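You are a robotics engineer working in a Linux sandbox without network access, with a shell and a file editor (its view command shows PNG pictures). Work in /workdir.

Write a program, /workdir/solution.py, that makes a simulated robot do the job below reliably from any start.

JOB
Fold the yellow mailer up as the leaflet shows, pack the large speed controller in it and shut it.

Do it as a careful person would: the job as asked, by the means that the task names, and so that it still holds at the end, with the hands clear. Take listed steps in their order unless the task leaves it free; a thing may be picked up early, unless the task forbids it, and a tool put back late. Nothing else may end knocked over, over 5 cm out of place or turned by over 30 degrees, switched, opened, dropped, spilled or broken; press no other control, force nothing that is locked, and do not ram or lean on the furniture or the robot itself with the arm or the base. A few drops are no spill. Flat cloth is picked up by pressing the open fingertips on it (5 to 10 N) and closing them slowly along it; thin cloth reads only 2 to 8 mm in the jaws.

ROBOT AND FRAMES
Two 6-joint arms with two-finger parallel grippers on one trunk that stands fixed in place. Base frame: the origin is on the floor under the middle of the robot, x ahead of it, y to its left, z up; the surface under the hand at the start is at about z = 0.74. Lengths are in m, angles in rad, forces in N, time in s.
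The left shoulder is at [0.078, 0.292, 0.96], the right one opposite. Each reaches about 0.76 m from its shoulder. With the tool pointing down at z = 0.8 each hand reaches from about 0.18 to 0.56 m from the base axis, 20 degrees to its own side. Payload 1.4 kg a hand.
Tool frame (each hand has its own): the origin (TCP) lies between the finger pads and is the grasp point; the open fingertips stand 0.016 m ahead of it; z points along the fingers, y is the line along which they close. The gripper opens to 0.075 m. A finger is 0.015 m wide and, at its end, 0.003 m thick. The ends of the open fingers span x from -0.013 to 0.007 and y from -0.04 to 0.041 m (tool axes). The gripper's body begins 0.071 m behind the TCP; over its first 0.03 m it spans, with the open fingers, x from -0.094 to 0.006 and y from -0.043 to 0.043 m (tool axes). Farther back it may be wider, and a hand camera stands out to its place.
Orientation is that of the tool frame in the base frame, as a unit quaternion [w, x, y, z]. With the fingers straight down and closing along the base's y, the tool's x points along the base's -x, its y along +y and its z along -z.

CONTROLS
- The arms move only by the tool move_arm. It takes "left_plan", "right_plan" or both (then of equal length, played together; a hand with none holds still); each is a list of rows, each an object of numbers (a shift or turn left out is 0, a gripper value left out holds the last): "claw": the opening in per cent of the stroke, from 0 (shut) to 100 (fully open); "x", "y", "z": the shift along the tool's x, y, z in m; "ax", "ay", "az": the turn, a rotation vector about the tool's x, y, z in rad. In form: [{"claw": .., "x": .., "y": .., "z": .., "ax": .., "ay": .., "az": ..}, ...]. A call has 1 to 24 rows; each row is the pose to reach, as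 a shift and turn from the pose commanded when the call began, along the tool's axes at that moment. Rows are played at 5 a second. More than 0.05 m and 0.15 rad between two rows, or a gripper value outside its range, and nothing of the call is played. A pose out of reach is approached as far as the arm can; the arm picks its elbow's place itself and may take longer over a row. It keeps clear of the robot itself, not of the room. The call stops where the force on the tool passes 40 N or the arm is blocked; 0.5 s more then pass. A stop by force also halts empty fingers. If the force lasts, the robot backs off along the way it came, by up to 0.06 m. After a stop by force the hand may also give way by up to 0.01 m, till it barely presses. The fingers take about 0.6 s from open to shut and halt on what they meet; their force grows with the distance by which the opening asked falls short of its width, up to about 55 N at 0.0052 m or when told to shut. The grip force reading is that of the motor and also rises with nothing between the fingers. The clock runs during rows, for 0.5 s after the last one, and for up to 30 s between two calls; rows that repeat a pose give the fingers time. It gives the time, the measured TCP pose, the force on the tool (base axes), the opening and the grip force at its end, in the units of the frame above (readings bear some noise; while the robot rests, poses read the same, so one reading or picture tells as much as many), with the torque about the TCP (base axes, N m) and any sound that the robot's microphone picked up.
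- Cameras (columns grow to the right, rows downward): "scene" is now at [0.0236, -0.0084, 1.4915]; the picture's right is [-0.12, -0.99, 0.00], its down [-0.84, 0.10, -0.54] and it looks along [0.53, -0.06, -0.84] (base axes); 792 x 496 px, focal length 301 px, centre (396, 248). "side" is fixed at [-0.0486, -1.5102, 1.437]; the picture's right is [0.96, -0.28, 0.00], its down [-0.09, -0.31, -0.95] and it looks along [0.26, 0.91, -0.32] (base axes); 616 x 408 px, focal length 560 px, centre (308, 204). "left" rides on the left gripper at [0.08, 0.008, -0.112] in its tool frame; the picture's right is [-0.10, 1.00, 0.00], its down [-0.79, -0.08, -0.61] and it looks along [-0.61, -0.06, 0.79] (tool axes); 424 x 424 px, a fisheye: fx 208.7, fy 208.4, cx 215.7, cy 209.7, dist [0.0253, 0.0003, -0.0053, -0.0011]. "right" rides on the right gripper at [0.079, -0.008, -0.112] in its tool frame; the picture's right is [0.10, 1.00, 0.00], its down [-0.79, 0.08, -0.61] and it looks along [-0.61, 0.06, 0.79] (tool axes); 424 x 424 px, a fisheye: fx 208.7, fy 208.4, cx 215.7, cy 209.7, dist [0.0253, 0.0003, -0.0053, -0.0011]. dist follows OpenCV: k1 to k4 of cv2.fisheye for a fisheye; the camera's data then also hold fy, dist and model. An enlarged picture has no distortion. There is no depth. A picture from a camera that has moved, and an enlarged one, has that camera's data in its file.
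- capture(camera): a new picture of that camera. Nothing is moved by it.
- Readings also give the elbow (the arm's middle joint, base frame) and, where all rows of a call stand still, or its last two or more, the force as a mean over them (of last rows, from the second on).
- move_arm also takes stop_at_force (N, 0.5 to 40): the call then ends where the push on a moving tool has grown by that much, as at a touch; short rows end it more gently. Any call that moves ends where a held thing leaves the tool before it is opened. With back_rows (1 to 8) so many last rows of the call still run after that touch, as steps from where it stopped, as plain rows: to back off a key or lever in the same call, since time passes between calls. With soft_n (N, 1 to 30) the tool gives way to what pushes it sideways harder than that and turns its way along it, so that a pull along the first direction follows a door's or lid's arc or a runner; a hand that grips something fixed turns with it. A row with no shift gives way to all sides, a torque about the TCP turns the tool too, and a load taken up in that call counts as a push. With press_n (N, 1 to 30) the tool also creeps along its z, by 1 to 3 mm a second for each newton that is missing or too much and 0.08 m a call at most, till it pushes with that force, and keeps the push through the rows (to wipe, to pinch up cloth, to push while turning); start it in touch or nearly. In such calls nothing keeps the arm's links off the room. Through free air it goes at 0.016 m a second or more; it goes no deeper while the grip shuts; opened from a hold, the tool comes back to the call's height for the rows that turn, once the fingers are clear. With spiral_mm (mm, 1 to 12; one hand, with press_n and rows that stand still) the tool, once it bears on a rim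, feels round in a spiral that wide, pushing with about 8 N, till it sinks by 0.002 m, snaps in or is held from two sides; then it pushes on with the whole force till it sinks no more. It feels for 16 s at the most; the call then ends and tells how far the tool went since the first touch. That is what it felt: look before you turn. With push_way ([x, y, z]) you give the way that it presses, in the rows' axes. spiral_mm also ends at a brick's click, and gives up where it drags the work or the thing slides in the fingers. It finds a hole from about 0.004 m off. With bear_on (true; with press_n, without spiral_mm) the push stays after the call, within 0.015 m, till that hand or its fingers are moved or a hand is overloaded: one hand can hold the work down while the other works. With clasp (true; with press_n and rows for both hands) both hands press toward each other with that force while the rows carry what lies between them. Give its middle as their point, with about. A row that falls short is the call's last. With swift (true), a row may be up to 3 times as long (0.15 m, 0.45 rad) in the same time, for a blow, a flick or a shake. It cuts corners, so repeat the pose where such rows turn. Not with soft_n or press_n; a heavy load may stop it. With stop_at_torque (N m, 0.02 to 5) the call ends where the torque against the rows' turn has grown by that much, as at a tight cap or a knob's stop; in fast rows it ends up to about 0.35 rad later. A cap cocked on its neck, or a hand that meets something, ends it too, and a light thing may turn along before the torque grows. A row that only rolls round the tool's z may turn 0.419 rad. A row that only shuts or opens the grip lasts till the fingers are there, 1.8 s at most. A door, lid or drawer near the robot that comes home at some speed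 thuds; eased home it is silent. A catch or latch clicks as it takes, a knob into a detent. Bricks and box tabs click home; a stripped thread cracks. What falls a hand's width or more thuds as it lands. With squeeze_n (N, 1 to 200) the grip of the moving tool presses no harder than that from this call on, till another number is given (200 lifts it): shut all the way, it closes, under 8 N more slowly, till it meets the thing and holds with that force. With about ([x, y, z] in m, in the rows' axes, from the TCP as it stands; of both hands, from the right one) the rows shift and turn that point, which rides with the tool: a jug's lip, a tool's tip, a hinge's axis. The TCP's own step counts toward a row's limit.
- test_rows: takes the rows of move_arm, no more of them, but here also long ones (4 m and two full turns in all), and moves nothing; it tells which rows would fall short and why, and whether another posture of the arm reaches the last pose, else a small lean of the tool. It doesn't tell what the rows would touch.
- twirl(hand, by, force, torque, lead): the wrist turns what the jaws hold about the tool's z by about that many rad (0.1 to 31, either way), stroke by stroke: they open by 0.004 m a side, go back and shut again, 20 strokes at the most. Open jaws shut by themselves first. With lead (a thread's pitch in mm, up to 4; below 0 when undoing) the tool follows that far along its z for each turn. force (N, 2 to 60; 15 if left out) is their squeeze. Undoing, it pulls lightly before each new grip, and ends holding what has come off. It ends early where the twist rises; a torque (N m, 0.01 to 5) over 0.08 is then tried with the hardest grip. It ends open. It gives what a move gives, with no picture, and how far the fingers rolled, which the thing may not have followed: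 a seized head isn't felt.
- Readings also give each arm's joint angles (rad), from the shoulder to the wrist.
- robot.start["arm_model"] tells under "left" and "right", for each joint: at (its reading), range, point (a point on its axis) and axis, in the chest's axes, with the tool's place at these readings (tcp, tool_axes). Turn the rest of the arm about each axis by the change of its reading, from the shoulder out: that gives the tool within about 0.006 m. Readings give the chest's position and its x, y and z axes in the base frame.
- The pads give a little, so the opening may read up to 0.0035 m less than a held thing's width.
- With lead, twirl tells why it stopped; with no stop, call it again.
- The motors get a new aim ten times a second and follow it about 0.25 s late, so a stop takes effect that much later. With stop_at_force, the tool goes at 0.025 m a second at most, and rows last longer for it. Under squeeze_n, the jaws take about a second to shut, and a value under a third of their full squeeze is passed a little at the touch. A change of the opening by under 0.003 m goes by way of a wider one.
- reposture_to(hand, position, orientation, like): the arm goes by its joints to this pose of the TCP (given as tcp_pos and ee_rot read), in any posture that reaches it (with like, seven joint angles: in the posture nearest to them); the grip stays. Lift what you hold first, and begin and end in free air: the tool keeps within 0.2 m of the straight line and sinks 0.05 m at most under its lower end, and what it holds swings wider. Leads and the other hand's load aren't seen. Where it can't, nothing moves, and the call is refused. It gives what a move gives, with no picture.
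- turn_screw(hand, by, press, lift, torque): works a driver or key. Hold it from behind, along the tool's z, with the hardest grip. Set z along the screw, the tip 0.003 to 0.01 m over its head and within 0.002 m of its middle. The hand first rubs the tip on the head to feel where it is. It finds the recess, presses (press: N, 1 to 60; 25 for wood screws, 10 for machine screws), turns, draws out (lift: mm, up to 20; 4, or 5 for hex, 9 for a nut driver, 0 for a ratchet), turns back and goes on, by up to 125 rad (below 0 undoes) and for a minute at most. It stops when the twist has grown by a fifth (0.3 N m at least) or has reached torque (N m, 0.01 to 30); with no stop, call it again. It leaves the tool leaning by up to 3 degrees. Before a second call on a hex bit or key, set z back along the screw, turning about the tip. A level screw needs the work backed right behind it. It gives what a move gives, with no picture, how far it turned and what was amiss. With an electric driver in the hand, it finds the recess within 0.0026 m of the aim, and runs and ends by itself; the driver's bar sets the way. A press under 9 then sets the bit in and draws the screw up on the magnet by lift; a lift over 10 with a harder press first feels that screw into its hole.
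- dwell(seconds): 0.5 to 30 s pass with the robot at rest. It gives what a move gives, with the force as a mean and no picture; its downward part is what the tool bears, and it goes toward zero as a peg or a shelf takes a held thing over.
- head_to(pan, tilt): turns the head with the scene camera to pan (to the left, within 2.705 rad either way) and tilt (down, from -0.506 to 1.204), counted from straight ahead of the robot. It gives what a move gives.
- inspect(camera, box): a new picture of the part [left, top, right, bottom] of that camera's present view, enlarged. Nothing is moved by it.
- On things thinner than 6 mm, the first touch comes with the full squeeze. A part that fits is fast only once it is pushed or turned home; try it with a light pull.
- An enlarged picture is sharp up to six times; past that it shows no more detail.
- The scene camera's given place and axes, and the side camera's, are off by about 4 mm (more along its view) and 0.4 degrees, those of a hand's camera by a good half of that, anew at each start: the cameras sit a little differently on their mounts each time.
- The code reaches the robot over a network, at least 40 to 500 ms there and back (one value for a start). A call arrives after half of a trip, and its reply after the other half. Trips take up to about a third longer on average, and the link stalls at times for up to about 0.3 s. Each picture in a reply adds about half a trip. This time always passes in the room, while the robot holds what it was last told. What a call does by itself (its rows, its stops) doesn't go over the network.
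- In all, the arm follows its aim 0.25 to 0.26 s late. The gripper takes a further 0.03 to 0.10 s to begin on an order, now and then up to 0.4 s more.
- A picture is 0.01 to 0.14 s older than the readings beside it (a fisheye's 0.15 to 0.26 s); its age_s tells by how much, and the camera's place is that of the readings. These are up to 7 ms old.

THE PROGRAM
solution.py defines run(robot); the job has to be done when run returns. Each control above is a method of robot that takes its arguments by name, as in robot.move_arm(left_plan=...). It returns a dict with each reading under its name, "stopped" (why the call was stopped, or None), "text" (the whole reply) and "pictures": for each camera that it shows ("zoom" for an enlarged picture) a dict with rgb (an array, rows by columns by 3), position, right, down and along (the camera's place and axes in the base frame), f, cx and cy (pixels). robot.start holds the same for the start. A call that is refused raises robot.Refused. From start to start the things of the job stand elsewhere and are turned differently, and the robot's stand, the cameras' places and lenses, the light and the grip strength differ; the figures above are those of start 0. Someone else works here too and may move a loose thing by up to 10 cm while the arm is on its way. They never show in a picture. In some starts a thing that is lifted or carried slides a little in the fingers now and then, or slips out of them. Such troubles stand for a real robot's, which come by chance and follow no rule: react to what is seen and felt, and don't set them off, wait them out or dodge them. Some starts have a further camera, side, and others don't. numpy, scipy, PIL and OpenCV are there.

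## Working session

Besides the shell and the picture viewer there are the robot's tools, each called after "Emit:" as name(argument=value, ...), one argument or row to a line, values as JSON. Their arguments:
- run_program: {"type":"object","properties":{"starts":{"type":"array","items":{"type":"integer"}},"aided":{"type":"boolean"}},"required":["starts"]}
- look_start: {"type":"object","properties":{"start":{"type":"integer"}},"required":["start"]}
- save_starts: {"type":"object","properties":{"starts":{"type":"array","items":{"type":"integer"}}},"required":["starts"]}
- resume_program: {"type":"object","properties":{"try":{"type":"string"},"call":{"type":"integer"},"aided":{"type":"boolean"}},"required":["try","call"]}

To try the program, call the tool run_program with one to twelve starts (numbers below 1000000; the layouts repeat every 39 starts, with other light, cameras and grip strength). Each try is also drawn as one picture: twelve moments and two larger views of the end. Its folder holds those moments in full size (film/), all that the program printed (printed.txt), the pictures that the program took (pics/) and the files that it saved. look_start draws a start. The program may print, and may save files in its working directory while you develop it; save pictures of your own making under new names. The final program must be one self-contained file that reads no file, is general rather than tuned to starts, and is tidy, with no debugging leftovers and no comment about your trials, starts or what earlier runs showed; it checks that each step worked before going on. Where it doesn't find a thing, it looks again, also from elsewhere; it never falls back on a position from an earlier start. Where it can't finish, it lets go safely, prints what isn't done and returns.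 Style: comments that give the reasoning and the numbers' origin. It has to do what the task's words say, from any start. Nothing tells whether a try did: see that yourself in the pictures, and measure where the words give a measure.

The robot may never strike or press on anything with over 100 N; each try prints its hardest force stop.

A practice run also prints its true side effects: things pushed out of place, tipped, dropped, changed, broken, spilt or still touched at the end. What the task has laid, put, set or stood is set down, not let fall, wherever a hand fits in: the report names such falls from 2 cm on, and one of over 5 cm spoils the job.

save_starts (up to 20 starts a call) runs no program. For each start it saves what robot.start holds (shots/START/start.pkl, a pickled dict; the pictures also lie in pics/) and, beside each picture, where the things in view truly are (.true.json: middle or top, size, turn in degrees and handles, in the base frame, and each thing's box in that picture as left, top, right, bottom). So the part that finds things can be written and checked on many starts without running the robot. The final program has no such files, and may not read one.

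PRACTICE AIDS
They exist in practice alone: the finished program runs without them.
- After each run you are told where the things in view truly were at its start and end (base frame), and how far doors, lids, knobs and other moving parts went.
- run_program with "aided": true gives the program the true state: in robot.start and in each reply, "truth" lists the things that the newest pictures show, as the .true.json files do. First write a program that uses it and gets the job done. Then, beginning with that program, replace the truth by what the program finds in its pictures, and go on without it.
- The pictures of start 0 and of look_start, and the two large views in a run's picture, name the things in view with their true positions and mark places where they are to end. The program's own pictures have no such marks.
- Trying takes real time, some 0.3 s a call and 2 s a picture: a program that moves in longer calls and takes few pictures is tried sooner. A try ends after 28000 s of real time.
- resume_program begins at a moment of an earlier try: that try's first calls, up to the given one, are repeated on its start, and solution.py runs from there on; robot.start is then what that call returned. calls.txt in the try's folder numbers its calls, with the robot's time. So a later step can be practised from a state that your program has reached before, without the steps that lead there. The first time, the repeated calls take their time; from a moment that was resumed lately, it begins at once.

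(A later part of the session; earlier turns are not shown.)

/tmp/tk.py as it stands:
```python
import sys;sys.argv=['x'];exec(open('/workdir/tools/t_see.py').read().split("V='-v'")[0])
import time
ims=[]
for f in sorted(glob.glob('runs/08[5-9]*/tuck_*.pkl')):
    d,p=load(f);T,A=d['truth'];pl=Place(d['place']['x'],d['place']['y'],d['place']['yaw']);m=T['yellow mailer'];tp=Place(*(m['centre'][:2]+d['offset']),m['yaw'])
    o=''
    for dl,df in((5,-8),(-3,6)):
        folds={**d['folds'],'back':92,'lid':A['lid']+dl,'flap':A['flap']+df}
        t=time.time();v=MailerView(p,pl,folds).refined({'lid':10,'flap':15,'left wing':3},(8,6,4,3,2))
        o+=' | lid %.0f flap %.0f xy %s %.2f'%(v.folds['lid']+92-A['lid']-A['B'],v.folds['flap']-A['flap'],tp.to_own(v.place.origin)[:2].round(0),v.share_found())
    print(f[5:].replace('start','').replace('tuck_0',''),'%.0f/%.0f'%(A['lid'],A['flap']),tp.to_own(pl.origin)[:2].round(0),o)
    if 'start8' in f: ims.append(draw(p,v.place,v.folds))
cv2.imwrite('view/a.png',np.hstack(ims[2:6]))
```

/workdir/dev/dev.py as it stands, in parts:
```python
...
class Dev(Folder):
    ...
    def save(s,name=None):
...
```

```bash
cd /workdir && cat dev/dev.py; cat tools/ed.py; head -5 runs/114_start232/calls.txt; cat tools/lib.py | head -60
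```

```text
# ================= development only
import pickle, json, os, time, traceback
np.set_printoptions(precision=1, suppress=True, linewidth=200)
_LOG=None;SEEN_A={};SEEN_P={};CKS={}
import lzma
def log(*a):
    global _LOG
    if _LOG is None: _LOG=open('log.txt','a')
    print(*[round(float(x),3) if isinstance(x,(float,np.floating)) else x for x in a],file=_LOG,flush=True)
SHORT={'front wall':'F','back wall':'B','lid':'lid','tuck flap':'flap'}
for s_ in('left','right'):
    for a_,b_ in {'outer wall':'O','wall top':'T','inner wall':'I','front ear':'fe','back ear':'be','lid wing':'w'}.items(): SHORT[s_+' '+a_]=s_[0]+b_
class Spy:
    def __init__(s,robot,n=0):
        s.r=robot;s.start=robot.start;s.Refused=robot.Refused;s.n=n;s.truth=robot.start.get('truth');s.clock=0;s.last=None
    def __getattr__(s,name):
        f=getattr(s.r,name)
        def g(**k):
            r=f(**k);s.n+=1
            if r.get('truth'): s.truth=r['truth']
            s.clock=r.get('clock',s.clock)
            if name in('move_arm','dwell'):
                s.last=r
                ex=[l for l in r['text'].split('\n') if not l.startswith(('clock','left_','right_','chest','head','left joints','right joints'))]
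                ex=[e[:200 if 'reach' in e else 45 if 'held thing' in e else 90] for e in ex if not e.startswith('stops so far')]
                if ex: log('  !!',s.n,ex)
            return r
        return g
class Dev(Folder):
    rec=None;options={}
    def __init__(s,robot):
        super().__init__(Spy(robot));s.rec=[]
    def save(s,name=None):
        d={k:v for k,v in vars(s).items() if k not in('robot','rec','table')}
        def plain(o):
            if type(o).__module__==Folder.__module__: return ('__obj__',type(o).__name__,plain(vars(o)))
            if isinstance(o,dict): return {k:plain(v) for k,v in o.items() if k!='rgb'}
            if isinstance(o,list): return [plain(v) for v in o]
            return o
        if s.table and 'table' not in CKS: CKS['table']=plain(s.table)
        CKS[s.robot.n]=pickle.dumps(plain(d))
        if name: log('CHECKPOINT',name,'call',s.robot.n,'t',s.robot.clock)
    @classmethod
    def load(cls,robot,path):
        if isinstance(path,str): n,d=pickle.load(open('/workdir/runs/'+path,'rb'))
        else:
            import glob;n=path[1];C=pickle.loads(lzma.decompress(open('/workdir/runs/%s/cks.pkl'%path[0],'rb').read()));d=pickle.loads(C[n]);d['table']=C.get('table')
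        def back(o):
            if isinstance(o,tuple) and len(o)==3 and isinstance(o[0],str) and o[0]=='__obj__':
                x=object.__new__(globals()[o[1]]);vars(x).update(back(o[2]));return x
            if isinstance(o,dict): return {k:back(v) for k,v in o.items()}
            if isinstance(o,list): return [back(v) for v in o]
            return o
        s=object.__new__(cls);vars(s).update(back(d));s.robot=Spy(robot,n);s.rec=[];s.heard=[];s.carrying=False;s.bad_grasps=0
        for a in s.arms.values():
            if not hasattr(a,'stopped'): a.stopped=False
        return s
    def true(s):
        T={t['name']:t for t in s.robot.truth or []}
        A={SHORT[n[14:]]:t['now'] for n,t in T.items() if 'now' in t and n[14:] in SHORT}
        return T,A
    def more_truth(s,names):
        for n in sorted(names):
            if n not in[LONG[k] for k in s.true()[1]]:
                had=s.robot.truth;u,v=s.scene.project(s.place.to_base(panel_corners(s.folds)[list(PANELS).index(n)].mean(0)))
                s.robot.inspect(camera='scene',box=[int(u-12),int(v-10),int(u+12),int(v+10)]);s.robot.truth=had+s.robot.truth
    def close_up(s,*a):
        s.robot.pic=super().close_up(*a);return s.robot.pic
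    def hand_picture(s,h):
        p=super().hand_picture(h)
        if s.arms[h].gap>20: s.keep('hand',p,place=vars(s.controller),box=vars(s.place),folds=s.folds)
        return p
    def keep(s,kind,pic,**k):
        pickle.dump(dict(pic={**vars(pic),'rgb':pic.rgb.astype('u1')},truth=s.true(),**k),open('%s_%04d.pkl'%(kind,s.robot.n),'wb'))
    def find_blank(s):
        super().find_blank();m=s.true()[0].get('yellow mailer')
        if m: s.offset=s.place.origin[:2]-m['centre'][:2]
        log(s.robot.n,'blank %.3f %.3f %.1f'%(s.place.x,s.place.y,s.place.yaw),s.offset*1000 if m else '');s.save()
    def find_controller(s):
        try: super().find_controller()
        finally: s.keep('ctl',s.robot.pic,place=vars(s.controller) if s.controller else None)
        c=s.true()[0].get('large speed controller');p=s.controller
        log(s.robot.n,'ctl %.3f %.3f %.0f'%(p.x,p.y,p.yaw),(c['centre'],c['yaw'],c['tilt']) if c else '');s.save()
    def lay_out(s,*a):
        if not(RESUME and len(s.arms['right'].sightings)>4): super().lay_out(*a)
    def raise_front(s,st):
        if s.folds['back']<65: super().raise_front(st)
    def fold_back(s):
        if s.folds['right back ear']<30: super().fold_back()
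    def fold_side(s,h):
        if not(RESUME and s.folds['left outer']>80): super().fold_side(h)
    def fold_ears(s,h):
        if s.folds['right outer']<25: super().fold_ears(h)
    def clear_controller(s,*a):
        if not(s.folds['left wing']>80 and s.controller.near(s.place,60,180)): super().clear_controller(*a)
    def pack(s):
        if s.folds['flap']<20: super().pack()
    def shift(s,st):
        s.shifts=getattr(s,'shifts',0)+1 if getattr(s,'run',0)==RESUME else 1;s.run=RESUME
        if RESUME and(s.shifts==1 and s.folds['front']>10 or s.shifts==2 and s.folds['back']>65 or s.folds['right back ear']>30): return
        super().shift(st)
    def survey(s):
        if RESUME: return
        super().survey();s.keep('table',s.scene,place=vars(s.place),ctl=vars(s.controller));log('table %.2f %.2f'%(s.table.near,s.table.right),['%.3f %.3f'%(p.x,p.y) for p in s.stations()])
    def see(s,*ch):
        before=dict(place=vars(s.place),folds=dict(s.folds),choices=ch);err=None
        try: super().see(*ch)
        except Failed as e: err=e
        if s.robot.truth: s.more_truth({k for g in ch if g for k in g[0]})
        s.keep('see',s.robot.pic,offset=getattr(s,'offset',0),**before);T,A=s.true();m=T.get('yellow mailer');o=''
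        if m:
            tp=Place(*(m['centre'][:2]+s.offset),m['yaw']);o='ERR%s %.1f t%s '%(tp.to_own(s.place.origin)[:2],wrap(s.place.yaw-tp.yaw),m['tilt'])+' '.join('%s:%.0f/%.0f'%(k,s.folds[LONG[k]],v) for k,v in A.items() if abs(s.folds[LONG[k]]-v)>3.5)
            if TRUST:
                if err or not s.place.near(tp,2,1): s.place=tp;s.folds=before['folds']
                s.folds.update({LONG[k]:v for k,v in A.items()});err=None
        log(s.robot.n,'see t%.0f %.3f %.3f %.1f'%(s.robot.clock,s.place.x,s.place.y,s.place.yaw),' '.join('%s=%.0f'%(k,s.folds[n]) for k,n in LONG.items() if abs(s.folds[n]-SEEN_F.get(n,0))>2.5),o);SEEN_F.update({n:v for n,v in s.folds.items() if abs(v-SEEN_F.get(n,0))>2.5});s.save()
        if err: raise err
    def ensure(s,what,done,step,look,*a):
        def logged():
            log(s.robot.n,'>>',what);s.save()
            try: step()
            except Exception as e: log('  TROUBLE',[f.name for f in traceback.extract_tb(e.__traceback__)[1:-1]],repr(e)[:70]);raise
        super().ensure(what,done,logged,look,*a)
    def calibrate(s,h,n):
        a=s.arms[h];g=s.at(h,(118,0,6),hand(360,35,-8),place=Place(.34,.065,-90));q=s.reach(g)
        super().calibrate(h,n);log(s.robot.n,'cal',h,len(a.sightings),'moved',((a.true_pose(q)[0]-g.p)*1000).round(),'res %.1f'%np.abs([A@a.errors-b for A,b in a.sightings] or 0).max())
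    def tell(s,label='',only=None):
        s.save();T,A=s.true();m=T.get('yellow mailer');o=''
        if m and s.place: o='m%s %.0f t%s'%(np.round(s.place.to_own(m['centre'])).astype(int).tolist(),m['yaw']-s.place.yaw,m['tilt'])
        tips=' '.join('%s%s'%(h[0].upper(),np.round(s.place.to_own(a.pose()[0]),1).tolist())+'f%s'%np.round(a.force@s.place.R).astype(int).tolist()+('w%.0f g%.0f'%(a.width,s.robot.last[h+'_grasp_force'] if s.robot.last else 0) if a.width>2 else '') for h,a in s.arms.items() if a.pose()[0][2]<0.96 and np.linalg.norm(a.pose()[0]-SEEN_P.get(h,0))>.0015 or a.pose()[0][2]<0.85 and a.width>2);SEEN_P.update({h:a.pose()[0] for h,a in s.arms.items()})
        detail(s.robot.n,label,tips.replace(', ',','),o.replace(', ',','),' '.join(f'{k}={v:.1f}' if abs(v)<5 else f'{k}={v:.0f}' for k,v in sorted(A.items()) if abs(v-SEEN_A.get(k,0))>.8));SEEN_A.update({k:v for k,v in A.items() if abs(v-SEEN_A.get(k,0))>.8})
    def snap(s,label='',cams=('side','scene'),at=(0,20,40),rad=0.15):
        p=s.place.to_base(at);ims=[]
        for c in cams:
            if c in HANDS: im=s.robot.capture(camera=c)['pictures'][c]['rgb']
            else:
                if c=='side' and not hasattr(s,'sidecam'): s.sidecam=Picture(s.robot.capture(camera='side')['pictures']['side'])
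                cam=s.scene if c=='scene' else s.sidecam
                u,v=cam.project(p);r=rad*cam.focal[0]/((p-cam.p)@cam.R[:,2]);W,H=cam.size
                im=s.robot.inspect(camera=c,box=[int(max(0,u-r)),int(max(0,v-r*.66)),int(min(W,u+r)),int(min(H,v+r*.66))])['pictures']['zoom']['rgb']
            ims.append(cv2.resize(np.asarray(im),None,fx=400/im.shape[0],fy=400/im.shape[0],interpolation=cv2.INTER_AREA))
        im=np.ascontiguousarray((255*(np.hstack(ims)[...,::-1]/255.)**.75).astype('u1'));cv2.putText(im,f'{s.robot.n} {label}',(5,25),0,.9,(255,255,0),2)
        cv2.imwrite(f'snap_{s.robot.n:04d}.jpg',im);s.tell('snap '+str(label))
    def follow(s,tracks,*a,**k):
        super().follow(tracks,*a,**k)
        fr=[f for f in traceback.extract_stack()[:-1] if f.name not in('move','swing','follow','work','settle')][-1]
        s.tell('%s:%d'%(fr.name,fr.lineno)+''.join(' lag%s'%np.round((s.arms[h].pose()[0]-s.arms[h].goal.p)@s.place.R*1000).astype(int) for h in tracks)) if s.place else 0
    def seen_lid(s):
        v=super().seen_lid();log(s.robot.n,'seen_lid',v,{k:round(x,1) for k,x in s.true()[1].items() if k in('lid','flap','F','B')});return v
def detail(*a): print(*a,file=open('detail.txt','a'))
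LONG={'F':'front','B':'back','lid':'lid','flap':'flap',**{h[0]+b:h+' '+a for h in HANDS for a,b in{'outer':'O','top':'T','inner':'I','front ear':'fe','back ear':'be','wing':'w'}.items()}};SEEN_F={};TRUST=True
def run(robot):
    j=Dev.load(robot,RESUME) if RESUME else Dev(robot)
    try: experiment(j);log('DONE')
    except Exception as e: log('EXC',[(f.name,f.lineno) for f in traceback.extract_tb(e.__traceback__)[1:]],repr(e)[:200])
    open('cks.pkl','wb').write(lzma.compress(pickle.dumps(CKS),preset=1))
RESUME=None;ANG={};SKIP=[]
def tab(j,h):
    A=j.true()[1];k=h[0]
    if not all(k+c in A for c in 'OTI'): return '?'
    a=np.radians(np.cumsum([A[k+c] for c in 'OTI']));L=np.array([53,6.8,53.1]);r=j.robot.last
    return 'x%.1f z%.1f O%.1f w%.1f g%.0f h%.0f'%(83.3+L@np.cos(a),L@np.sin(a),A[k+'O'],r[h+'_width']*1000,r[h+'_grasp_force'],j.tips(h)[2])+(' CLICK' if 'click' in j.heard else '')
def _grip(s,h,gap,**k):
    Folder.grip(s,h,gap,**k)
    if 2<gap<16: detail(s.robot.n,'GRIP',h[0],gap,tab(s,h))
Dev.grip=_grip
import glob
def rep(old,new):
    hits=[f for f in glob.glob('/workdir/src/*.py')+['/workdir/dev/dev.py'] if old in open(f).read()]
    assert len(hits)==1 and open(hits[0]).read().count(old)==1,(hits,old)
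    s=open(hits[0]).read();open(hits[0],'w').write(s.replace(old,new))
def between(f,a,b,new):
    s=open(f).read();i=s.index(a);j=s.index(b,i);open(f,'w').write(s[:i]+new+s[j:])
J,S='/workdir/src/40_job.py','/workdir/src/50_steps.py'
1 3.9 s move_arm
2 5.2 s head_to
3 5.4 s capture
4 5.9 s inspect
5 6.2 s capture
import sys,glob,pickle,re
exec(''.join(open(f).read() for f in sorted(glob.glob('/workdir/src/*.py')))+open('/workdir/dev/dev.py').read())
def log(*a): print(*a)
class _R: start={};Refused=Exception
def loadj(p): return Dev.load(_R,p)
```

```bash
cd /workdir && cat src/10_core.py
```

```text
"""Fold the yellow roll-end mailer, pack the speed controller in it and shut it."""
import re
from contextlib import suppress
from functools import cache
from itertools import product

import cv2
import numpy as np
from scipy.ndimage import gaussian_filter1d
from scipy.optimize import least_squares
from scipy.spatial.transform import Rotation

MM = 1e-3
TABLE = 0.74            # height of the table top, from the robot's description
HANDS = ("left", "right")
OTHER = {"left": "right", "right": "left"}
SIDE = {"left": -1, "right": 1}
STROKE = 75.0           # mm between the fully open fingers
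X, Y, Z = np.eye(3)


class Failed(Exception):
    """A step that could not be done; the text says which."""


# ---------------------------------------------------------------- geometry

def unit(v):
    v = np.asarray(v, float)
    return v / (np.linalg.norm(v, axis=-1, keepdims=True) + 1e-12)


def skew(a):
    return np.array([[0, -a[2], a[1]], [a[2], 0, -a[0]], [-a[1], a[0], 0]])


def rot(vector):
    """Rotation matrix of a rotation vector."""
    return cv2.Rodrigues(np.asarray(vector, float))[0]


def rotvec(matrix):
    return Rotation.from_matrix(matrix).as_rotvec()


def turn(axis, degrees):
    return rot(np.asarray(axis) * np.radians(degrees))


def wrap(degrees):
    return (degrees + 180) % 360 - 180


# ---------------------------------------------------------------- one arm

JOINTS = [0, 1, 3, 4, 5, 6]             # the third of the seven readings is a dummy
TIP = np.array([0, 0, 16 * MM])         # the fingertips' end in the tool frame
# Joint servo stiffness (N m/rad): the wrist is much softer than the rest.
STIFFNESS = np.array([80., 80, 80, 10, 10, 10])
# How far (rad) a joint trails its command through friction, going up and going down, and
# how much more per N m that it bears.  Typical readings; each arm refines them from its own.
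TRAIL = np.array([[6.5, 6, 2, 17, 19, 13], [6.5, 10, 9, 16, 18, 14]]) * MM
TRAIL_PER_LOAD = np.array([0, 2.3, 2.3, 0, 0, 0]) * MM
WRIST_LAG = np.array([0, 0, 0, 0.4, 0.4, 0.4])  # rows by which a joint lags behind the others
# Typical difference between a joint and its motor's reading: sag per N m of weight,
# wind-up per rad of trail, and play (rad).  Calibration adds what differs from these.
SAG = np.array([0, 1, 1, 15, 15, 15]) * MM
WIND_UP = -np.array([0.1, 0.08, 0.05, 0.15, 0.15, 0.15])
PLAY = -np.array([2.3, 0, 0, 1, 1.5, 2.5]) * MM
PLAY_TRAIL = np.array([2.5, 2.5, 2.5, 5, 5, 5]) * MM
MIN_ELBOW = 0.55        # the elbow is straight at 0.24 rad, and the arm erratic near there


def winding(trail):
    """The trail that counts for wind-up: in the wrist, only a fifth of what exceeds friction."""
    return trail - np.repeat([0, 0.8], 3) * (trail - np.clip(trail, -0.03, 0.03))


class Arm:
    """Kinematics of one arm and a learnt correction from its readings to its true pose.

    Poses are those of the fingertips' end.  "Joints" without more said are free of
    wind-up and play: what the motors would read if they pushed neither way.
    """

    def __init__(self, start, name):
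        self.name = name
        model = start["arm_model"][name]
        axes, origin = np.array(start["chest axes"]).T, np.array(start["chest position"])
        self.q0 = np.array(model["at"])[JOINTS]
        self.limits = np.array(model["range"])[JOINTS] + [0.07, -0.07]  # room for the lead
        self.limits[2, 0] = MIN_ELBOW
        self.points = np.array(model["point"])[JOINTS] @ axes.T + origin
        self.axes = unit(np.array(model["axis"])[JOINTS] @ axes.T)
        self.R0 = rot(rotvec(axes @ np.array(model["tool_axes"]).T))
        self.p0 = axes @ np.array(model["tcp"]) + origin + self.R0 @ TIP
        camera = Picture(start["pictures"][name])
        self.mount = self.R0.T @ (camera.p - self.p0), self.R0.T @ camera.R
        self.reading = self.q0.copy()
        self.command = self.q0.copy()
        self.stopped = False        # since a stop, the command is known only roughly
        self.trail = TRAIL.copy()
        self.gap = STROKE
        self.width = start[name + "_width"] / MM
        self.force = np.zeros(3)
        self.sightings = []
        self.errors = np.zeros(self.error_terms(self.q0, np.zeros(6))[2].shape[1])
        self.goal = Goal(name, *self.pose(), self.gap)

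    def chain(self, q):
        """Nominal tip pose, Jacobian and joint places at the joint angles q."""
        R, t = np.eye(3), np.zeros(3)
        axes, points = np.empty((6, 3)), np.empty((6, 3))
        for i in range(6):
            axes[i], points[i] = R @ self.axes[i], R @ self.points[i] + t
            R = R @ rot(self.axes[i] * (q[i] - self.q0[i]))
            t = points[i] - R @ self.points[i]
        p = R @ self.p0 + t
        return p, R @ self.R0, np.vstack([np.cross(axes, p - points).T, axes.T]), points

    @staticmethod
    def weight(p, R, J, at):
        """The torque (N m) of the arm's weight on each joint, from what chain gives."""
        masses = ((1.5, (at[1] + at[2]) / 2), (1.0, (at[2] + at[3]) / 2), (0.45, at[4]),
                  (0.4, at[5]), (0.7, p + R @ [-0.044, 0, -0.105]))     # kg, rough guesses
        weight = np.zeros(6)
        for link, (mass, place) in enumerate(masses, start=2):
            moments = np.cross(place - at[:link], -9.81 * mass * Z)
            weight[:link] += np.sum(moments * J[3:, :link].T, axis=1)
        return weight

    def lead(self, q, way, push):
        """How far the command must lie from q to overcome friction this way and to push."""
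        p, R, J, at = self.chain(q)
        load = J[:3].T @ push / STIFFNESS
        # The robot counts as blocked when some 0.14 m or 0.45 rad off its command.
        load /= max(1, np.linalg.norm(J[:3] @ load) / 0.105, np.linalg.norm(J[3:] @ load) / 0.33)
        borne = np.abs(load * STIFFNESS - self.weight(p, R, J, at))
        return load + way * (np.where(way > 0, *self.trail) + TRAIL_PER_LOAD * borne)

    def error_terms(self, q, trail):
        """The expected pose at readings q, and how each unknown error would shift it.

        Columns are scaled to the size that each error may have: the camera's mount (six
        columns, which move the camera alone), the joints' zeros, the arm's foot, the two
        long links, and the joints' sag, wind-up and play.
        """
        p, R, J, at = self.chain(q)
        weight = self.weight(p, R, J, at)
        play, trail = np.tanh(trail / PLAY_TRAIL), winding(trail)
        shift = J @ (SAG * weight + WIND_UP * trail + PLAY * play)
        nil = np.zeros((3, 3))
        terms = np.hstack([
            np.block([[R * 2.2 * MM, skew(R @ self.mount[0]) @ R * 0.004], [nil, R * 0.004]]),
            J * [0.015, 0.015, 0.015, 0.04, 0.04, 0.04],
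            np.block([[np.eye(3) * 0.01, -skew(p - at[0]) * 0.01], [nil, np.eye(3) * 0.01]]),
            np.vstack([np.diff(at[1:4], axis=0).T * 0.005, nil[:, :2]]),
            J * weight * SAG * 0.5, J * trail * 0.05, J * play * PLAY * 0.5])
        return p + shift[:3], rot(shift[3:]) @ R, terms, J

    def true_pose(self, q, trail=np.zeros(6)):
        p, R, terms, J = self.error_terms(q, trail)
        shift = terms[:, 6:] @ self.errors[6:]
        return p + shift[:3], rot(shift[3:]) @ R, J

    def pose(self):
        """Where the fingertips are now."""
        return self.true_pose(self.reading, self.command - self.reading)[:2]

    def camera_pose(self):
        p, R, terms, _ = self.error_terms(self.reading, self.command - self.reading)
        shift = terms @ self.errors
        R = rot(shift[3:]) @ R
        return p + shift[:3] + R @ self.mount[0], R @ self.mount[1]

    def slack(self, trail):
        """By how much the joints differ from their readings at this trail."""
        return ((WIND_UP + 0.05 * self.errors[-12:-6]) * winding(trail)
                + PLAY * (1 + 0.5 * self.errors[-6:]) * np.tanh(trail / PLAY_TRAIL))

    def joints(self):
        return self.reading + self.slack(self.command - self.reading)

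    def learn(self, camera_p, camera_R):
        """Refine the errors with one measured pose of the hand's camera (ridge regression)."""
        p, R, terms, _ = self.error_terms(self.reading, self.command - self.reading)
        seen_R = camera_R @ self.mount[1].T
        miss = np.r_[camera_p - seen_R @ self.mount[0] - p, rotvec(seen_R @ R.T)]
        scale = 1 / np.repeat([0.6 * MM, 0.003], 3)     # scatter that the model leaves
        self.sightings.append((terms * scale[:, None], miss * scale))
        A, b = (np.concatenate(part) for part in zip(*self.sightings))
        self.errors = np.linalg.solve(A.T @ A + np.eye(A.shape[1]), A.T @ b)

    def solve(self, p, R, seed):
        """Joints that truly put the tips at (p, R), or None where there are none."""
        q = np.array(seed)
        for _ in range(30):
            now_p, now_R, J = self.true_pose(q)
            miss = np.r_[p - now_p, rotvec(R @ now_R.T)]
            step = np.linalg.solve(J.T @ J + 1e-6 * np.eye(6), J.T @ miss)
            q += step * min(1, 0.4 / (np.abs(step).max() + 1e-12))
            if np.abs(miss).max() < 5e-4:
                inside = np.all(q > self.limits[:, 0]) and np.all(q < self.limits[:, 1])
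                return q if inside else None
            q[2] = max(q[2], 0.35)
        return None

    def solve_nearly(self, p, R, seed):
        """The same, but with the hand up to 8 degrees off R where a joint is at its limit."""
        def miss(q):
            now_p, now_R, _ = self.true_pose(q)
            return np.r_[(now_p - p) / MM, rotvec(now_R @ R.T) / np.radians(8)]
        fit = least_squares(miss, np.clip(seed, *self.limits.T), bounds=self.limits.T, xtol=1e-4)
        return fit.x if np.linalg.norm(fit.fun) < 1 else None

    def wedging(self, q, way):
        """How much harder the tips bear down for each newton that holds them back on this way."""
        J = self.chain(q)[2][:3]
        give = J[2] / STIFFNESS @ J.T
        return give @ way / give[2]


class Goal:
    """A pose for a hand's fingertips, the gap (mm) between them and a force (N) to exert."""

    def __init__(self, hand, p, R, gap=0, push=(0, 0, 0)):
        self.hand, self.R, self.gap = hand, R, gap
        self.p, self.push = np.array(p, float), np.array(push, float)

    def but(self, shift=(0, 0, 0), **changes):
        """The same goal, shifted by so many mm and with these fields changed."""
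        return Goal(**{**vars(self), "p": self.p + np.asarray(shift) * MM, **changes})

    def toward(self, other, part):
        return other.but(p=self.p + part * (other.p - self.p),
                         R=rot(part * rotvec(other.R @ self.R.T)) @ self.R,
                         push=self.push + part * (other.push - self.push))


# ---------------------------------------------------------------- both arms in motion

class Motion:
    """Plays paths of the fingertips, leading each joint by its friction."""

    def __init__(self, robot):
        self.robot = robot
        self.arms = {name: Arm(robot.start, name) for name in HANDS}
        self.options = {}           # for the next call of move_arm
        self.heard = []
        self.carrying = False

    def reach(self, goal):
        arm = self.arms[goal.hand]
        return arm.solve(goal.p, goal.R, arm.joints())

    def must_reach(self, goal, seed=None):
        arm = self.arms[goal.hand]
        for solve in (arm.solve, arm.solve_nearly):
            joints = solve(goal.p, goal.R, arm.joints() if seed is None else seed)
            if joints is not None:
                return joints
        raise Failed(f"the {goal.hand} hand cannot reach {goal.p.round(3).tolist()}")

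    def move(self, speed, *paths, free=False):
        """Take a hand along straight lines through a list of goals, at speed mm/s.

        The paths of two hands have equally many goals and keep step.
        """
        paths = [[path] if isinstance(path, Goal) else path for path in paths]
        arms = [self.arms[path[0].hand] for path in paths]
        tracks = [[(arm.joints(), arm.goal)] for arm in arms]
        for goals in zip(*paths):
            legs = [(track[-1][1], goal) for track, goal in zip(tracks, goals)]
            # A turn counts as the way of a point 100 mm from the tips; rows last 0.2 s.
            rows = max(max(np.linalg.norm(b.p - a.p) / (0.2 * speed * MM),
                           np.linalg.norm(rotvec(b.R @ a.R.T)) / min(0.002 * speed, 0.12))
                       for a, b in legs)
            rows = max(1, int(np.ceil(rows - 0.1)))
            for track, (a, b) in zip(tracks, legs):
                for row in range(1, rows + 1):
                    between = a.toward(b, row / rows)
                    track.append((self.must_reach(between, track[-1][0]), between))
        self.follow({arm.name: track[1:] for arm, track in zip(arms, tracks)}, free)

    def swing(self, *goals):
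        """Take hands through free air to their goals, joint by joint."""
        ways = [(goal, self.arms[goal.hand].joints(), self.must_reach(goal)) for goal in goals]
        rows = 3 + int(max(np.linalg.norm(end - now) for _, now, end in ways) / 0.16)
        parts = (1 - np.cos(np.pi * np.arange(1, rows + 1) / rows)) / 2
        # The fingers close only when they are well away from what they may have been round.
        self.follow({goal.hand: [(now + part * (end - now), goal if part > 0.5 else
                                  goal.but(gap=max(goal.gap, self.arms[goal.hand].gap)))
                                 for part in parts] for goal, now, end in ways}, free=True)
        for goal in goals:
            arm = self.arms[goal.hand]
            if arm.stopped or np.linalg.norm(arm.pose()[0] - goal.p) > 15 * MM:
                self.restate_command(goal.hand)

    def grip(self, h, gap, **options):
        """Work the fingers alone."""
        arm = self.arms[h]
        arm.goal = arm.goal.but(gap=gap)
        self.play({h: [(arm.command, gap)]}, **options)

    def wait(self, seconds):
        reply = self.robot.dwell(seconds=seconds)
        self.read(reply)
        if reply["stopped"]:
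            self.note_stop()
            raise Failed(reply["stopped"])

    def note_stop(self):
        """A stop resets the commands of both arms, also of one that only holds."""
        for arm in self.arms.values():
            arm.command, arm.stopped = arm.reading.copy(), True
            arm.goal = Goal(arm.name, *arm.pose(), arm.gap)

    def restate_command(self, h):
        """Rows count from the last command, which a stop resets: give it again outright."""
        arm = self.arms[h]
        p, R = arm.chain(arm.command)[:2]
        try:
            self.read(self.robot.reposture_to(
                hand=h, position=(p - R @ TIP).tolist(),
                orientation=np.roll(Rotation.from_matrix(R).as_quat(), 1).tolist()))
            arm.stopped = False
        except self.robot.Refused:
            pass            # nothing has moved; the next swing tries again

    def settle(self, *hands, within=1.2):
        """Repeat the last goals till the tips are within so many mm of them."""
        for _ in range(3):
            arms = [self.arms[h] for h in hands]
            off = [a.goal for a in arms if np.linalg.norm(a.pose()[0] - a.goal.p) > within * MM]
            if off:
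                self.move(60, *off, free=True)

    def follow(self, tracks, free):
        """Turn joint tracks into commands that allow for friction and force, and play them.

        Where a track ends in free air, what it misses by corrects the arm's idea of friction.
        """
        plans, last_ways = {}, {}
        for h, track in tracks.items():
            arm = self.arms[h]
            # A first row takes up the slack; the last step is eased out and then held.
            track = [(arm.joints(), arm.goal.but(gap=track[0][1].gap))] + track
            track.insert(-1, (0.25 * track[-2][0] + 0.75 * track[-1][0], track[-1][1]))
            rates = np.gradient([q for q, _ in track], axis=0)
            ways = np.clip(rates / 0.0005, -1, 1)
            rates[[0, -1]] = 0
            plans[h] = []
            for (q, goal), way, rate in zip(track, ways, rates):
                lead = arm.lead(q, way, goal.push)
                plans[h].append((q + lead - arm.slack(lead) + WRIST_LAG * rate, goal.gap))
            plans[h].append(plans[h][-1])
            arm.goal, last_ways[h] = track[-1][1], ways[-1]
        count = len(next(iter(plans.values())))
        for part in np.array_split(np.arange(count), -(-count // 24)):
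            self.play({h: [plan[i] for i in part] for h, plan in plans.items()})
        for h, way in last_ways.items() if free else ():
            short = np.clip((tracks[h][-1][0] - self.arms[h].joints()) * way, -0.008, 0.008)
            self.arms[h].trail += 0.4 * short * [way == 1, way == -1]

    def play(self, plans, **options):
        """One call of move_arm with rows given as (commanded joints, gap)."""
        calls = {}
        for h, plan in plans.items():
            arm = self.arms[h]
            stations = [(*arm.chain(q)[:2], gap) for q, gap in [(arm.command, arm.gap), *plan]]
            p0, R0, _ = stations[0]
            calls[h + "_plan"] = rows = []
            for (last_p, last_R, last_gap), (p, R, gap) in zip(stations, stations[1:]):
                step = np.r_[R0.T @ (p - R @ TIP - p0) + TIP, rotvec(R0.T @ R)]
                rows.append(dict(zip(("x", "y", "z", "ax", "ay", "az"), map(float, step))))
                if gap != last_gap:
                    rows[-1]["claw"] = float(100 * gap / STROKE)
                # Swift rows may turn by over 0.15 rad, which a change of lead can need.
                if (np.linalg.norm(rotvec(last_R.T @ R)) > 0.145
                        or np.linalg.norm(p - last_p) > 0.045):
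                    options["swift"] = True
        reply = self.robot.move_arm(**calls, **options, **self.options)
        for h, plan in plans.items():
            self.arms[h].command, self.arms[h].gap = plan[-1]
        self.options = {}
        self.read(reply)
        # Near a joint's limit the robot may lean the tool by 3 degrees, which does no harm.
        leant = re.search(r"short by 0\.0(0[0-3])? m and 0\.0([0-5]\d?)? rad", reply["text"])
        for h in plans if leant else ():
            self.arms[h].stopped = True
        if reply["stopped"] or "out of reach" in reply["text"] and not leant:
            # Card that gives way between the fingers reads as a lost thing.
            if "held thing left" in str(reply["stopped"]) and not self.carrying:
                return self.play_on(plans, reply["stopped"])
            self.note_stop()
            raise Failed(reply["stopped"] or "a hand fell short")

    def play_on(self, plans, stop):
        """Play what a harmless stop has left of the plans."""
        row = re.search(r"row (\d+)", stop)
        rest = {h: plan[int(row.group(1)) - 1 if row else -1:] or plan[-1:]
                for h, plan in plans.items()}
        count = len(next(iter(rest.values())))
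        goals = [arm.goal for arm in self.arms.values()]
        for h, arm in self.arms.items():
            rest.setdefault(h, [(arm.command, arm.gap)] * count)
        self.note_stop()
        for goal in goals:
            self.arms[goal.hand].goal = goal
        self.ramp({h: plan[0] for h, plan in rest.items()})
        self.play(rest)

    def ramp(self, rows):
        """Bring the commands to these (joints, gap) in a few steps, however far off they are."""
        plans = {}
        for h, (q, gap) in rows.items():
            arm = self.arms[h]
            plans[h] = [(arm.command + part * (q - arm.command), gap) for part in (0.2, 0.6, 1)]
            arm.gap = -1        # a stop halts the fingers too, so they are told afresh
        self.play(plans)

    def read(self, reply):
        self.heard += re.findall(r"heard: (\w+)", reply["text"])
        for h, arm in self.arms.items():
            # The TCP's place is given ten times finer than the joint angles: use both.
            q = np.array(reply[h + "_joint angles"])[JOINTS]
            p, R, J, _ = arm.chain(q)
            miss = np.array(reply[h + "_tcp_pos"]) + R @ TIP - p
            arm.reading = q + J[:3].T @ np.linalg.solve(J[:3] @ J[:3].T + 0.01 * np.eye(3), miss)
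            arm.width = reply[h + "_width"] / MM
            arm.force = np.array(reply[h + "_contact_force"])
```

```bash
cd /workdir && cp -r src old/src_114 && cat > solution.py <<'E'
import numpy as np, cv2
def run(robot):
    s=robot.start
    for k in ('left_tcp_pos','right_tcp_pos','right_contact_force','left_contact_force','right_width','stopped'): print(k,s.get(k))
    r=robot.capture(camera='scene'); T={}
    def add(r):
        for t in r.get('truth') or []: T[t['name']]=t
    add(r)
    p=r['pictures']['scene']
    def proj(p,x):
        d=np.array(x)-p['position']; return p['cx']+p['f']*(d@p['right'])/(d@p['along']), p['cy']+p['f']*(d@p['down'])/(d@p['along'])
    u,v=proj(p,[.41,.05,.82])
    add(robot.inspect(camera='scene',box=[int(u-70),int(v-50),int(u+70),int(v+50)]))
    for x in ([.42,-.025,.845],[.42,.05,.89],[.41,.12,.845]):
        u,v=proj(p,x); add(robot.inspect(camera='scene',box=[int(u-12),int(v-10),int(u+12),int(v+10)]))
    add(robot.capture(camera='right')); add(robot.capture(camera='left'))
    try:
        p=robot.capture(camera='side')['pictures']['side']; u,v=proj(p,[.41,.05,.82])
        add(robot.inspect(camera='side',box=[int(u-60),int(v-40),int(u+60),int(v+40)]))
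    except Exception as e: print(e)
    for n,t in T.items():
        if 'now' in t: print(n[14:],t['now'],end='; ')
    print(T.get('yellow mailer'))
E
python3 - <<'E'
from PIL import Image
a=Image.open('/workdir/runs/114_start232/pics/547_zoom.png').crop((200,80,620,480)).resize((840,800),Image.LANCZOS)
b=Image.open('/workdir/runs/114_start232/pics/570_zoom.png').crop((160,0,640,460)).resize((835,800),Image.LANCZOS)
W=Image.new('RGB',(1675,800));W.paste(a,(0,0));W.paste(b,(840,0));W.save('/workdir/view/a.png')
E
```

```text
(no output)
```

Emit:
resume_program(
  try="114_start232",
  call=504,
  aided=true,
)

```text
start 232: the program ran to its end; ended at 1224 s after 9 calls; force stops 0; side effects: return box lid is still touched; return box flap is still touched; picture: runs/115_start232/film.png
truly, at the start (base frame, m): yellow mailer middle [0.369, 0.15, 0.741], turned 7.0 degrees; large speed controller middle [0.354, -0.073, 0.758], turned -14.0 degrees; yellow mailer inside top [0.368, 0.154, 0.743], turned 7.0 degrees; yellow mailer left front ear middle [0.277, 0.062, 0.741], turned to -0.0 degrees (shut 90.0, open 0.0); orange plug middle [0.267, -0.198, 0.746], turned 0.0 degrees; blue plug middle [0.322, -0.198, 0.746], turned 0.0 degrees; red plug middle [0.212, -0.201, 0.746], turned 0.0 degrees; yellow mailer front wall middle [0.378, 0.073, 0.741], turned to 0.0 degrees (shut 90.0, open 0.0); yellow mailer back wall middle [0.36, 0.228, 0.741], turned to -0.0 degrees (shut 90.0, open 0.0); yellow mailer left back ear middle [0.258, 0.214, 0.741], turned to 0.0 degrees (shut 90.0, open 0.0); yellow mailer lid middle [0.351, 0.304, 0.741], turned to -0.0 degrees (shut 90.0, open 0.0); yellow mailer left lid wing middle [0.26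, 0.293, 0.741], turned to 0.0 degrees (shut 90.0, open 0.0); yellow mailer left outer wall middle [0.26, 0.137, 0.741], turned to -0.0 degrees (shut 90.0, open 0.0); yellow mailer left wall top middle [0.23, 0.134, 0.741], turned to -0.0 degrees (shut 90.0, open 0.0); yellow mailer left inner wall middle [0.201, 0.13, 0.741], turned to -0.0 degrees (shut 90.0, open 0.0); yellow mailer tuck flap middle [0.342, 0.376, 0.741], turned to -0.0 degrees (shut 90.0, open 0.0)
truly, at the end (base frame, m): yellow mailer middle [0.393, 0.048, 0.741], turned -81.0 degrees; large speed controller middle [0.404, 0.047, 0.761], turned 11.0 degrees; yellow mailer inside top [0.397, 0.049, 0.743], turned -81.0 degrees; yellow mailer tuck flap middle [0.396, 0.049, 0.874], turned to 112.9 degrees (shut 90.0, open 0.0); yellow mailer back wall middle [0.443, 0.056, 0.768], turned to 91.5 degrees (shut 90.0, open 0.0); yellow mailer lid middle [0.428, 0.054, 0.842], turned to 16.2 degrees (shut 90.0, open 0.0); yellow mailer left lid wing middle [0.398, 0.121, 0.837], turned to 94.8 degrees (shut 90.0, open 0.0); yellow mailer left inner wall middle [0.381, 0.124, 0.769], turned to 93.1 degrees (shut 90.0, open 0.0); yellow mailer left outer wall middle [0.38, 0.131, 0.768], turned to 89.5 degrees (shut 90.0, open 0.0); yellow mailer right lid wing middle [0.421, -0.019, 0.837], turned to 94.6 degrees (shut 90.0, open 0.0); yellow mailer left wall top middle [0.38, 0.128, 0.795], turned to 86.1 degrees (shut 90.0, open 0.0); yellow mailer right back ear middle [0.434, -0.026, 0.766], turned to 89.4 degrees (shut 90.0, open 0.0); yellow mailer left front ear middle [0.35, 0.123, 0.768], turned to 89.4 degrees (shut 90.0, open 0.0); yellow mailer right inner wall middle [0.405, -0.027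, 0.769], turned to 93.9 degrees (shut 90.0, open 0.0); yellow mailer front wall middle [0.341, 0.04, 0.768], turned to 86.7 degrees (shut 90.0, open 0.0); yellow mailer right outer wall middle [0.406, -0.034, 0.768], turned to 89.5 degrees (shut 90.0, open 0.0)
truly, parts that move: yellow mailer left front ear turns from 90 (shut) to 0 (open) degrees: -0 at the start, -27.9 to 148 on the way, 89.4 at the end; yellow mailer front wall turns from 90 (shut) to 0 (open) degrees: 0 at the start, -0.1 to 146.5 on the way, 86.7 at the end; yellow mailer back wall turns from 90 (shut) to 0 (open) degrees: -0 at the start, -0 to 147.6 on the way, 91.5 at the end; yellow mailer left back ear turns from 90 (shut) to 0 (open) degrees: 0 at the start, -26.8 to 153.8 on the way, 89.4 at the end; yellow mailer lid turns from 90 (shut) to 0 (open) degrees: -0 at the start, -4.2 to 16.2 on the way, 16.2 at the end; yellow mailer left lid wing turns from 90 (shut) to 0 (open) degrees: 0 at the start, 0 to 168.1 on the way, 94.8 at the end; yellow mailer left outer wall turns from 90 (shut) to 0 (open) degrees: -0 at the start, -1.7 to 90.5 on the way, 89.5 at the end; yellow mailer left wall top turns from 90 (shut) to 0 (open) degrees: -0 at the start, -3.4 to 98.2 on the way, 86.1 at the end
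left_tcp_pos [0.4481, 0.0777, 0.7537]
right_tcp_pos [0.3867, 0.0635, 0.897]
right_contact_force [3.0, 2.9, 4.5]
left_contact_force [1.1, -1.2, 11.9]
right_width 0.0393
stopped None
tuck flap 112.9; back wall 91.5; lid 16.2; left back ear 89.4; left lid wing 94.8; left inner wall 93.1; left outer wall 89.5; right lid wing 94.6; left wall top 86.1; right back ear 89.4; left front ear 89.4; right inner wall 93.9; front wall 86.7; right outer wall 89.5; {'name': 'yellow mailer', 'centre': [0.393, 0.048, 0.741], 'size': [0.166, 0.103, 0.003], 'yaw': -81.0, 'tilt': 0, 'foot_top_z': [0.74, 0.743]}
```

View /workdir/view/a.png

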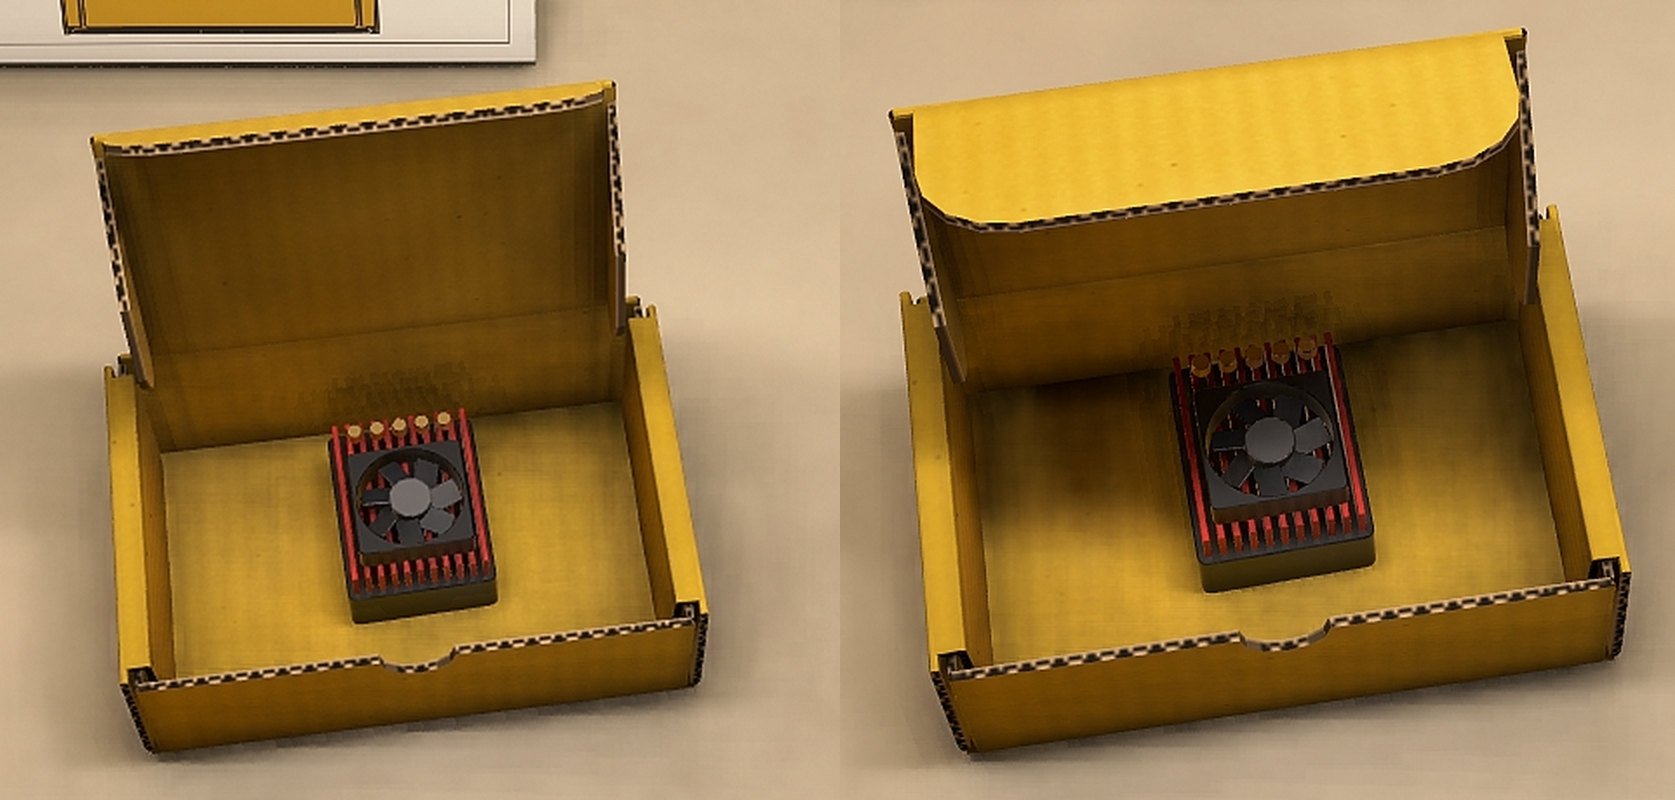

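```bash
cd /workdir && ls runs/115_start232/pics/*.png && python3 - <<'E'
from PIL import Image, ImageDraw
import glob
fs=sorted(glob.glob('runs/115_start232/pics/*.png'))[-8:]
fs=[f for f in fs if 'side' not in f]
W=Image.new('RGB',(1800,1200))
for i,f in enumerate(fs):
    im=Image.open(f).convert('RGB'); im=im.resize((int(im.width*400/im.height),400)) if im.width<500 else im.resize((600,int(im.height*600/im.width)))
    ImageDraw.Draw(im).text((3,3),f[-14:],fill='white')
    W.paste(im,((i%3)*600,(i//3)*400))
W.save('view/a.png')
E
grep -n -A8 "^HALF_OUTLINE" src/20_vision.py; cat tools/tk.py tools/tk2.py | head -60; ls runs | sed 's/_.*//' | uniq -c | tail -22 | tr '\n' ' '
```

```text
runs/115_start232/pics/564_scene.png
runs/115_start232/pics/565_zoom.png
runs/115_start232/pics/566_zoom.png
runs/115_start232/pics/567_zoom.png
runs/115_start232/pics/568_zoom.png
runs/115_start232/pics/569_right.png
runs/115_start232/pics/570_left.png
runs/115_start232/pics/571_side.png
runs/115_start232/pics/572_zoom.png
126:HALF_OUTLINE = [
127-    (0, -93.7), (5.3, -95), (9.3, -99), (10.7, -104.4), (80, -104.4), (80, -102.8),
128-    (102.5, -100.8), (126.9, -86.9), (126.9, -58.7), (123.2, -55), (80, -55), (80, -51.5),
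129-    (83.3, -51.5), (89, -52.9), (136.3, -52.9), (136.3, -48.6), (143.1, -48.6), (193.7, -45.7),
130-    (193.7, -10.5), (196.2, -8.5), (196.2, 8.5), (193.7, 10.5), (193.7, 45.7), (143.1, 48.6),
131-    (136.3, 48.6), (136.3, 52.9), (89, 52.9), (83.3, 51.5), (80, 51.5), (80, 55), (123.2, 55),
132-    (126.9, 58.7), (126.9, 86.9), (102.5, 100.8), (80, 102.8), (80, 104.4), (72.4, 104.4),
133-    (72.4, 108), (80, 109), (87, 112.3), (94, 117.6), (101.5, 125.8), (109.3, 136.9),
134-    (115.8, 149.3), (115.8, 182.5), (72.4, 198), (72.4, 204.3), (67.3, 204.3), (67.3, 229.5),
# tk.py run : compact first tuck of each try
import sys,glob,re
for d in sorted(glob.glob('/workdir/runs/%s*/'%sys.argv[1])):
    A={};o=[];seen=False
    for l in open(d+'detail.txt'):
        A.update(re.findall(r' (\w+)=(-?[\d.]+)',l))
        if ' tuck:' in l:
            seen=True;lag=re.search(r'lag\[\s*(\S+)\s+(\S+)\s+(\S+?)\]',l);m=re.search(r'm\[(\S+?),(\S+?),',l)
            s='%.0f/%.0f(%s,%s)m%s'%(float(A['lid'])+float(A['B'])-90,float(A['flap']),lag[2],lag[3],m[2] if m else '?');k=l.split()[1]
            if o and len(o)<4 and o[-1][0]==k: o.pop()
            o.append((k,s,l.split()[0]))
        elif seen: break
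    if o: print(d.split('start')[1][:-1],'@'+o[0][2],*[s for _,s,_ in o[2:]])
import sys,glob,pickle,lzma,re
exec(''.join(open(f).read() for f in sorted(glob.glob('/workdir/src/*.py'))))
for d in sorted(glob.glob('/workdir/runs/%s*/'%sys.argv[1])):
    C=pickle.loads(lzma.decompress(open(d+'cks.pkl','rb').read()));P0=None;o=[];L=''
    for l in open(d+'detail.txt'):
        if 'plant_backstop' in l and not P0: L=re.search(r'L(\[.*?\])',l)[1] if 'L[' in l else L
        if ' tuck:' in l:
            n=int(l.split()[0]);v=pickle.loads(C[n])['place'][2];P=Place(v['x'],v['y'],v['yaw']);m=re.search(r'm\[(\S+?),(\S+?),\S+ (\S+) t(\S+)',l)
            c=P.to_base((float(m[1]),float(m[2]),0))
            if not P0: P0,c0=P,P.to_own(c)
            k=re.search(r'L(\[.*?\])',l)
            o.append('%.0f/%.0f%s%s'%((P0.to_own(c)-c0)[1],P0.to_own(P.origin)[1],'t'+m[4] if m[4]!='0' else '','L'+k[1] if k else ''))
        elif P0: break
    if o: print(d.split('start')[1][:-1],L,*o[-8:],'yaw',m[3])
      1 094       1 095       1 096      12 097      12 098       1 099      12 100      12 101       1 102       1 103       1 104       1 105      12 106      12 107       1 108      12 109       1 110       2 111       1 112      12 113      12 114       1 115 
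```

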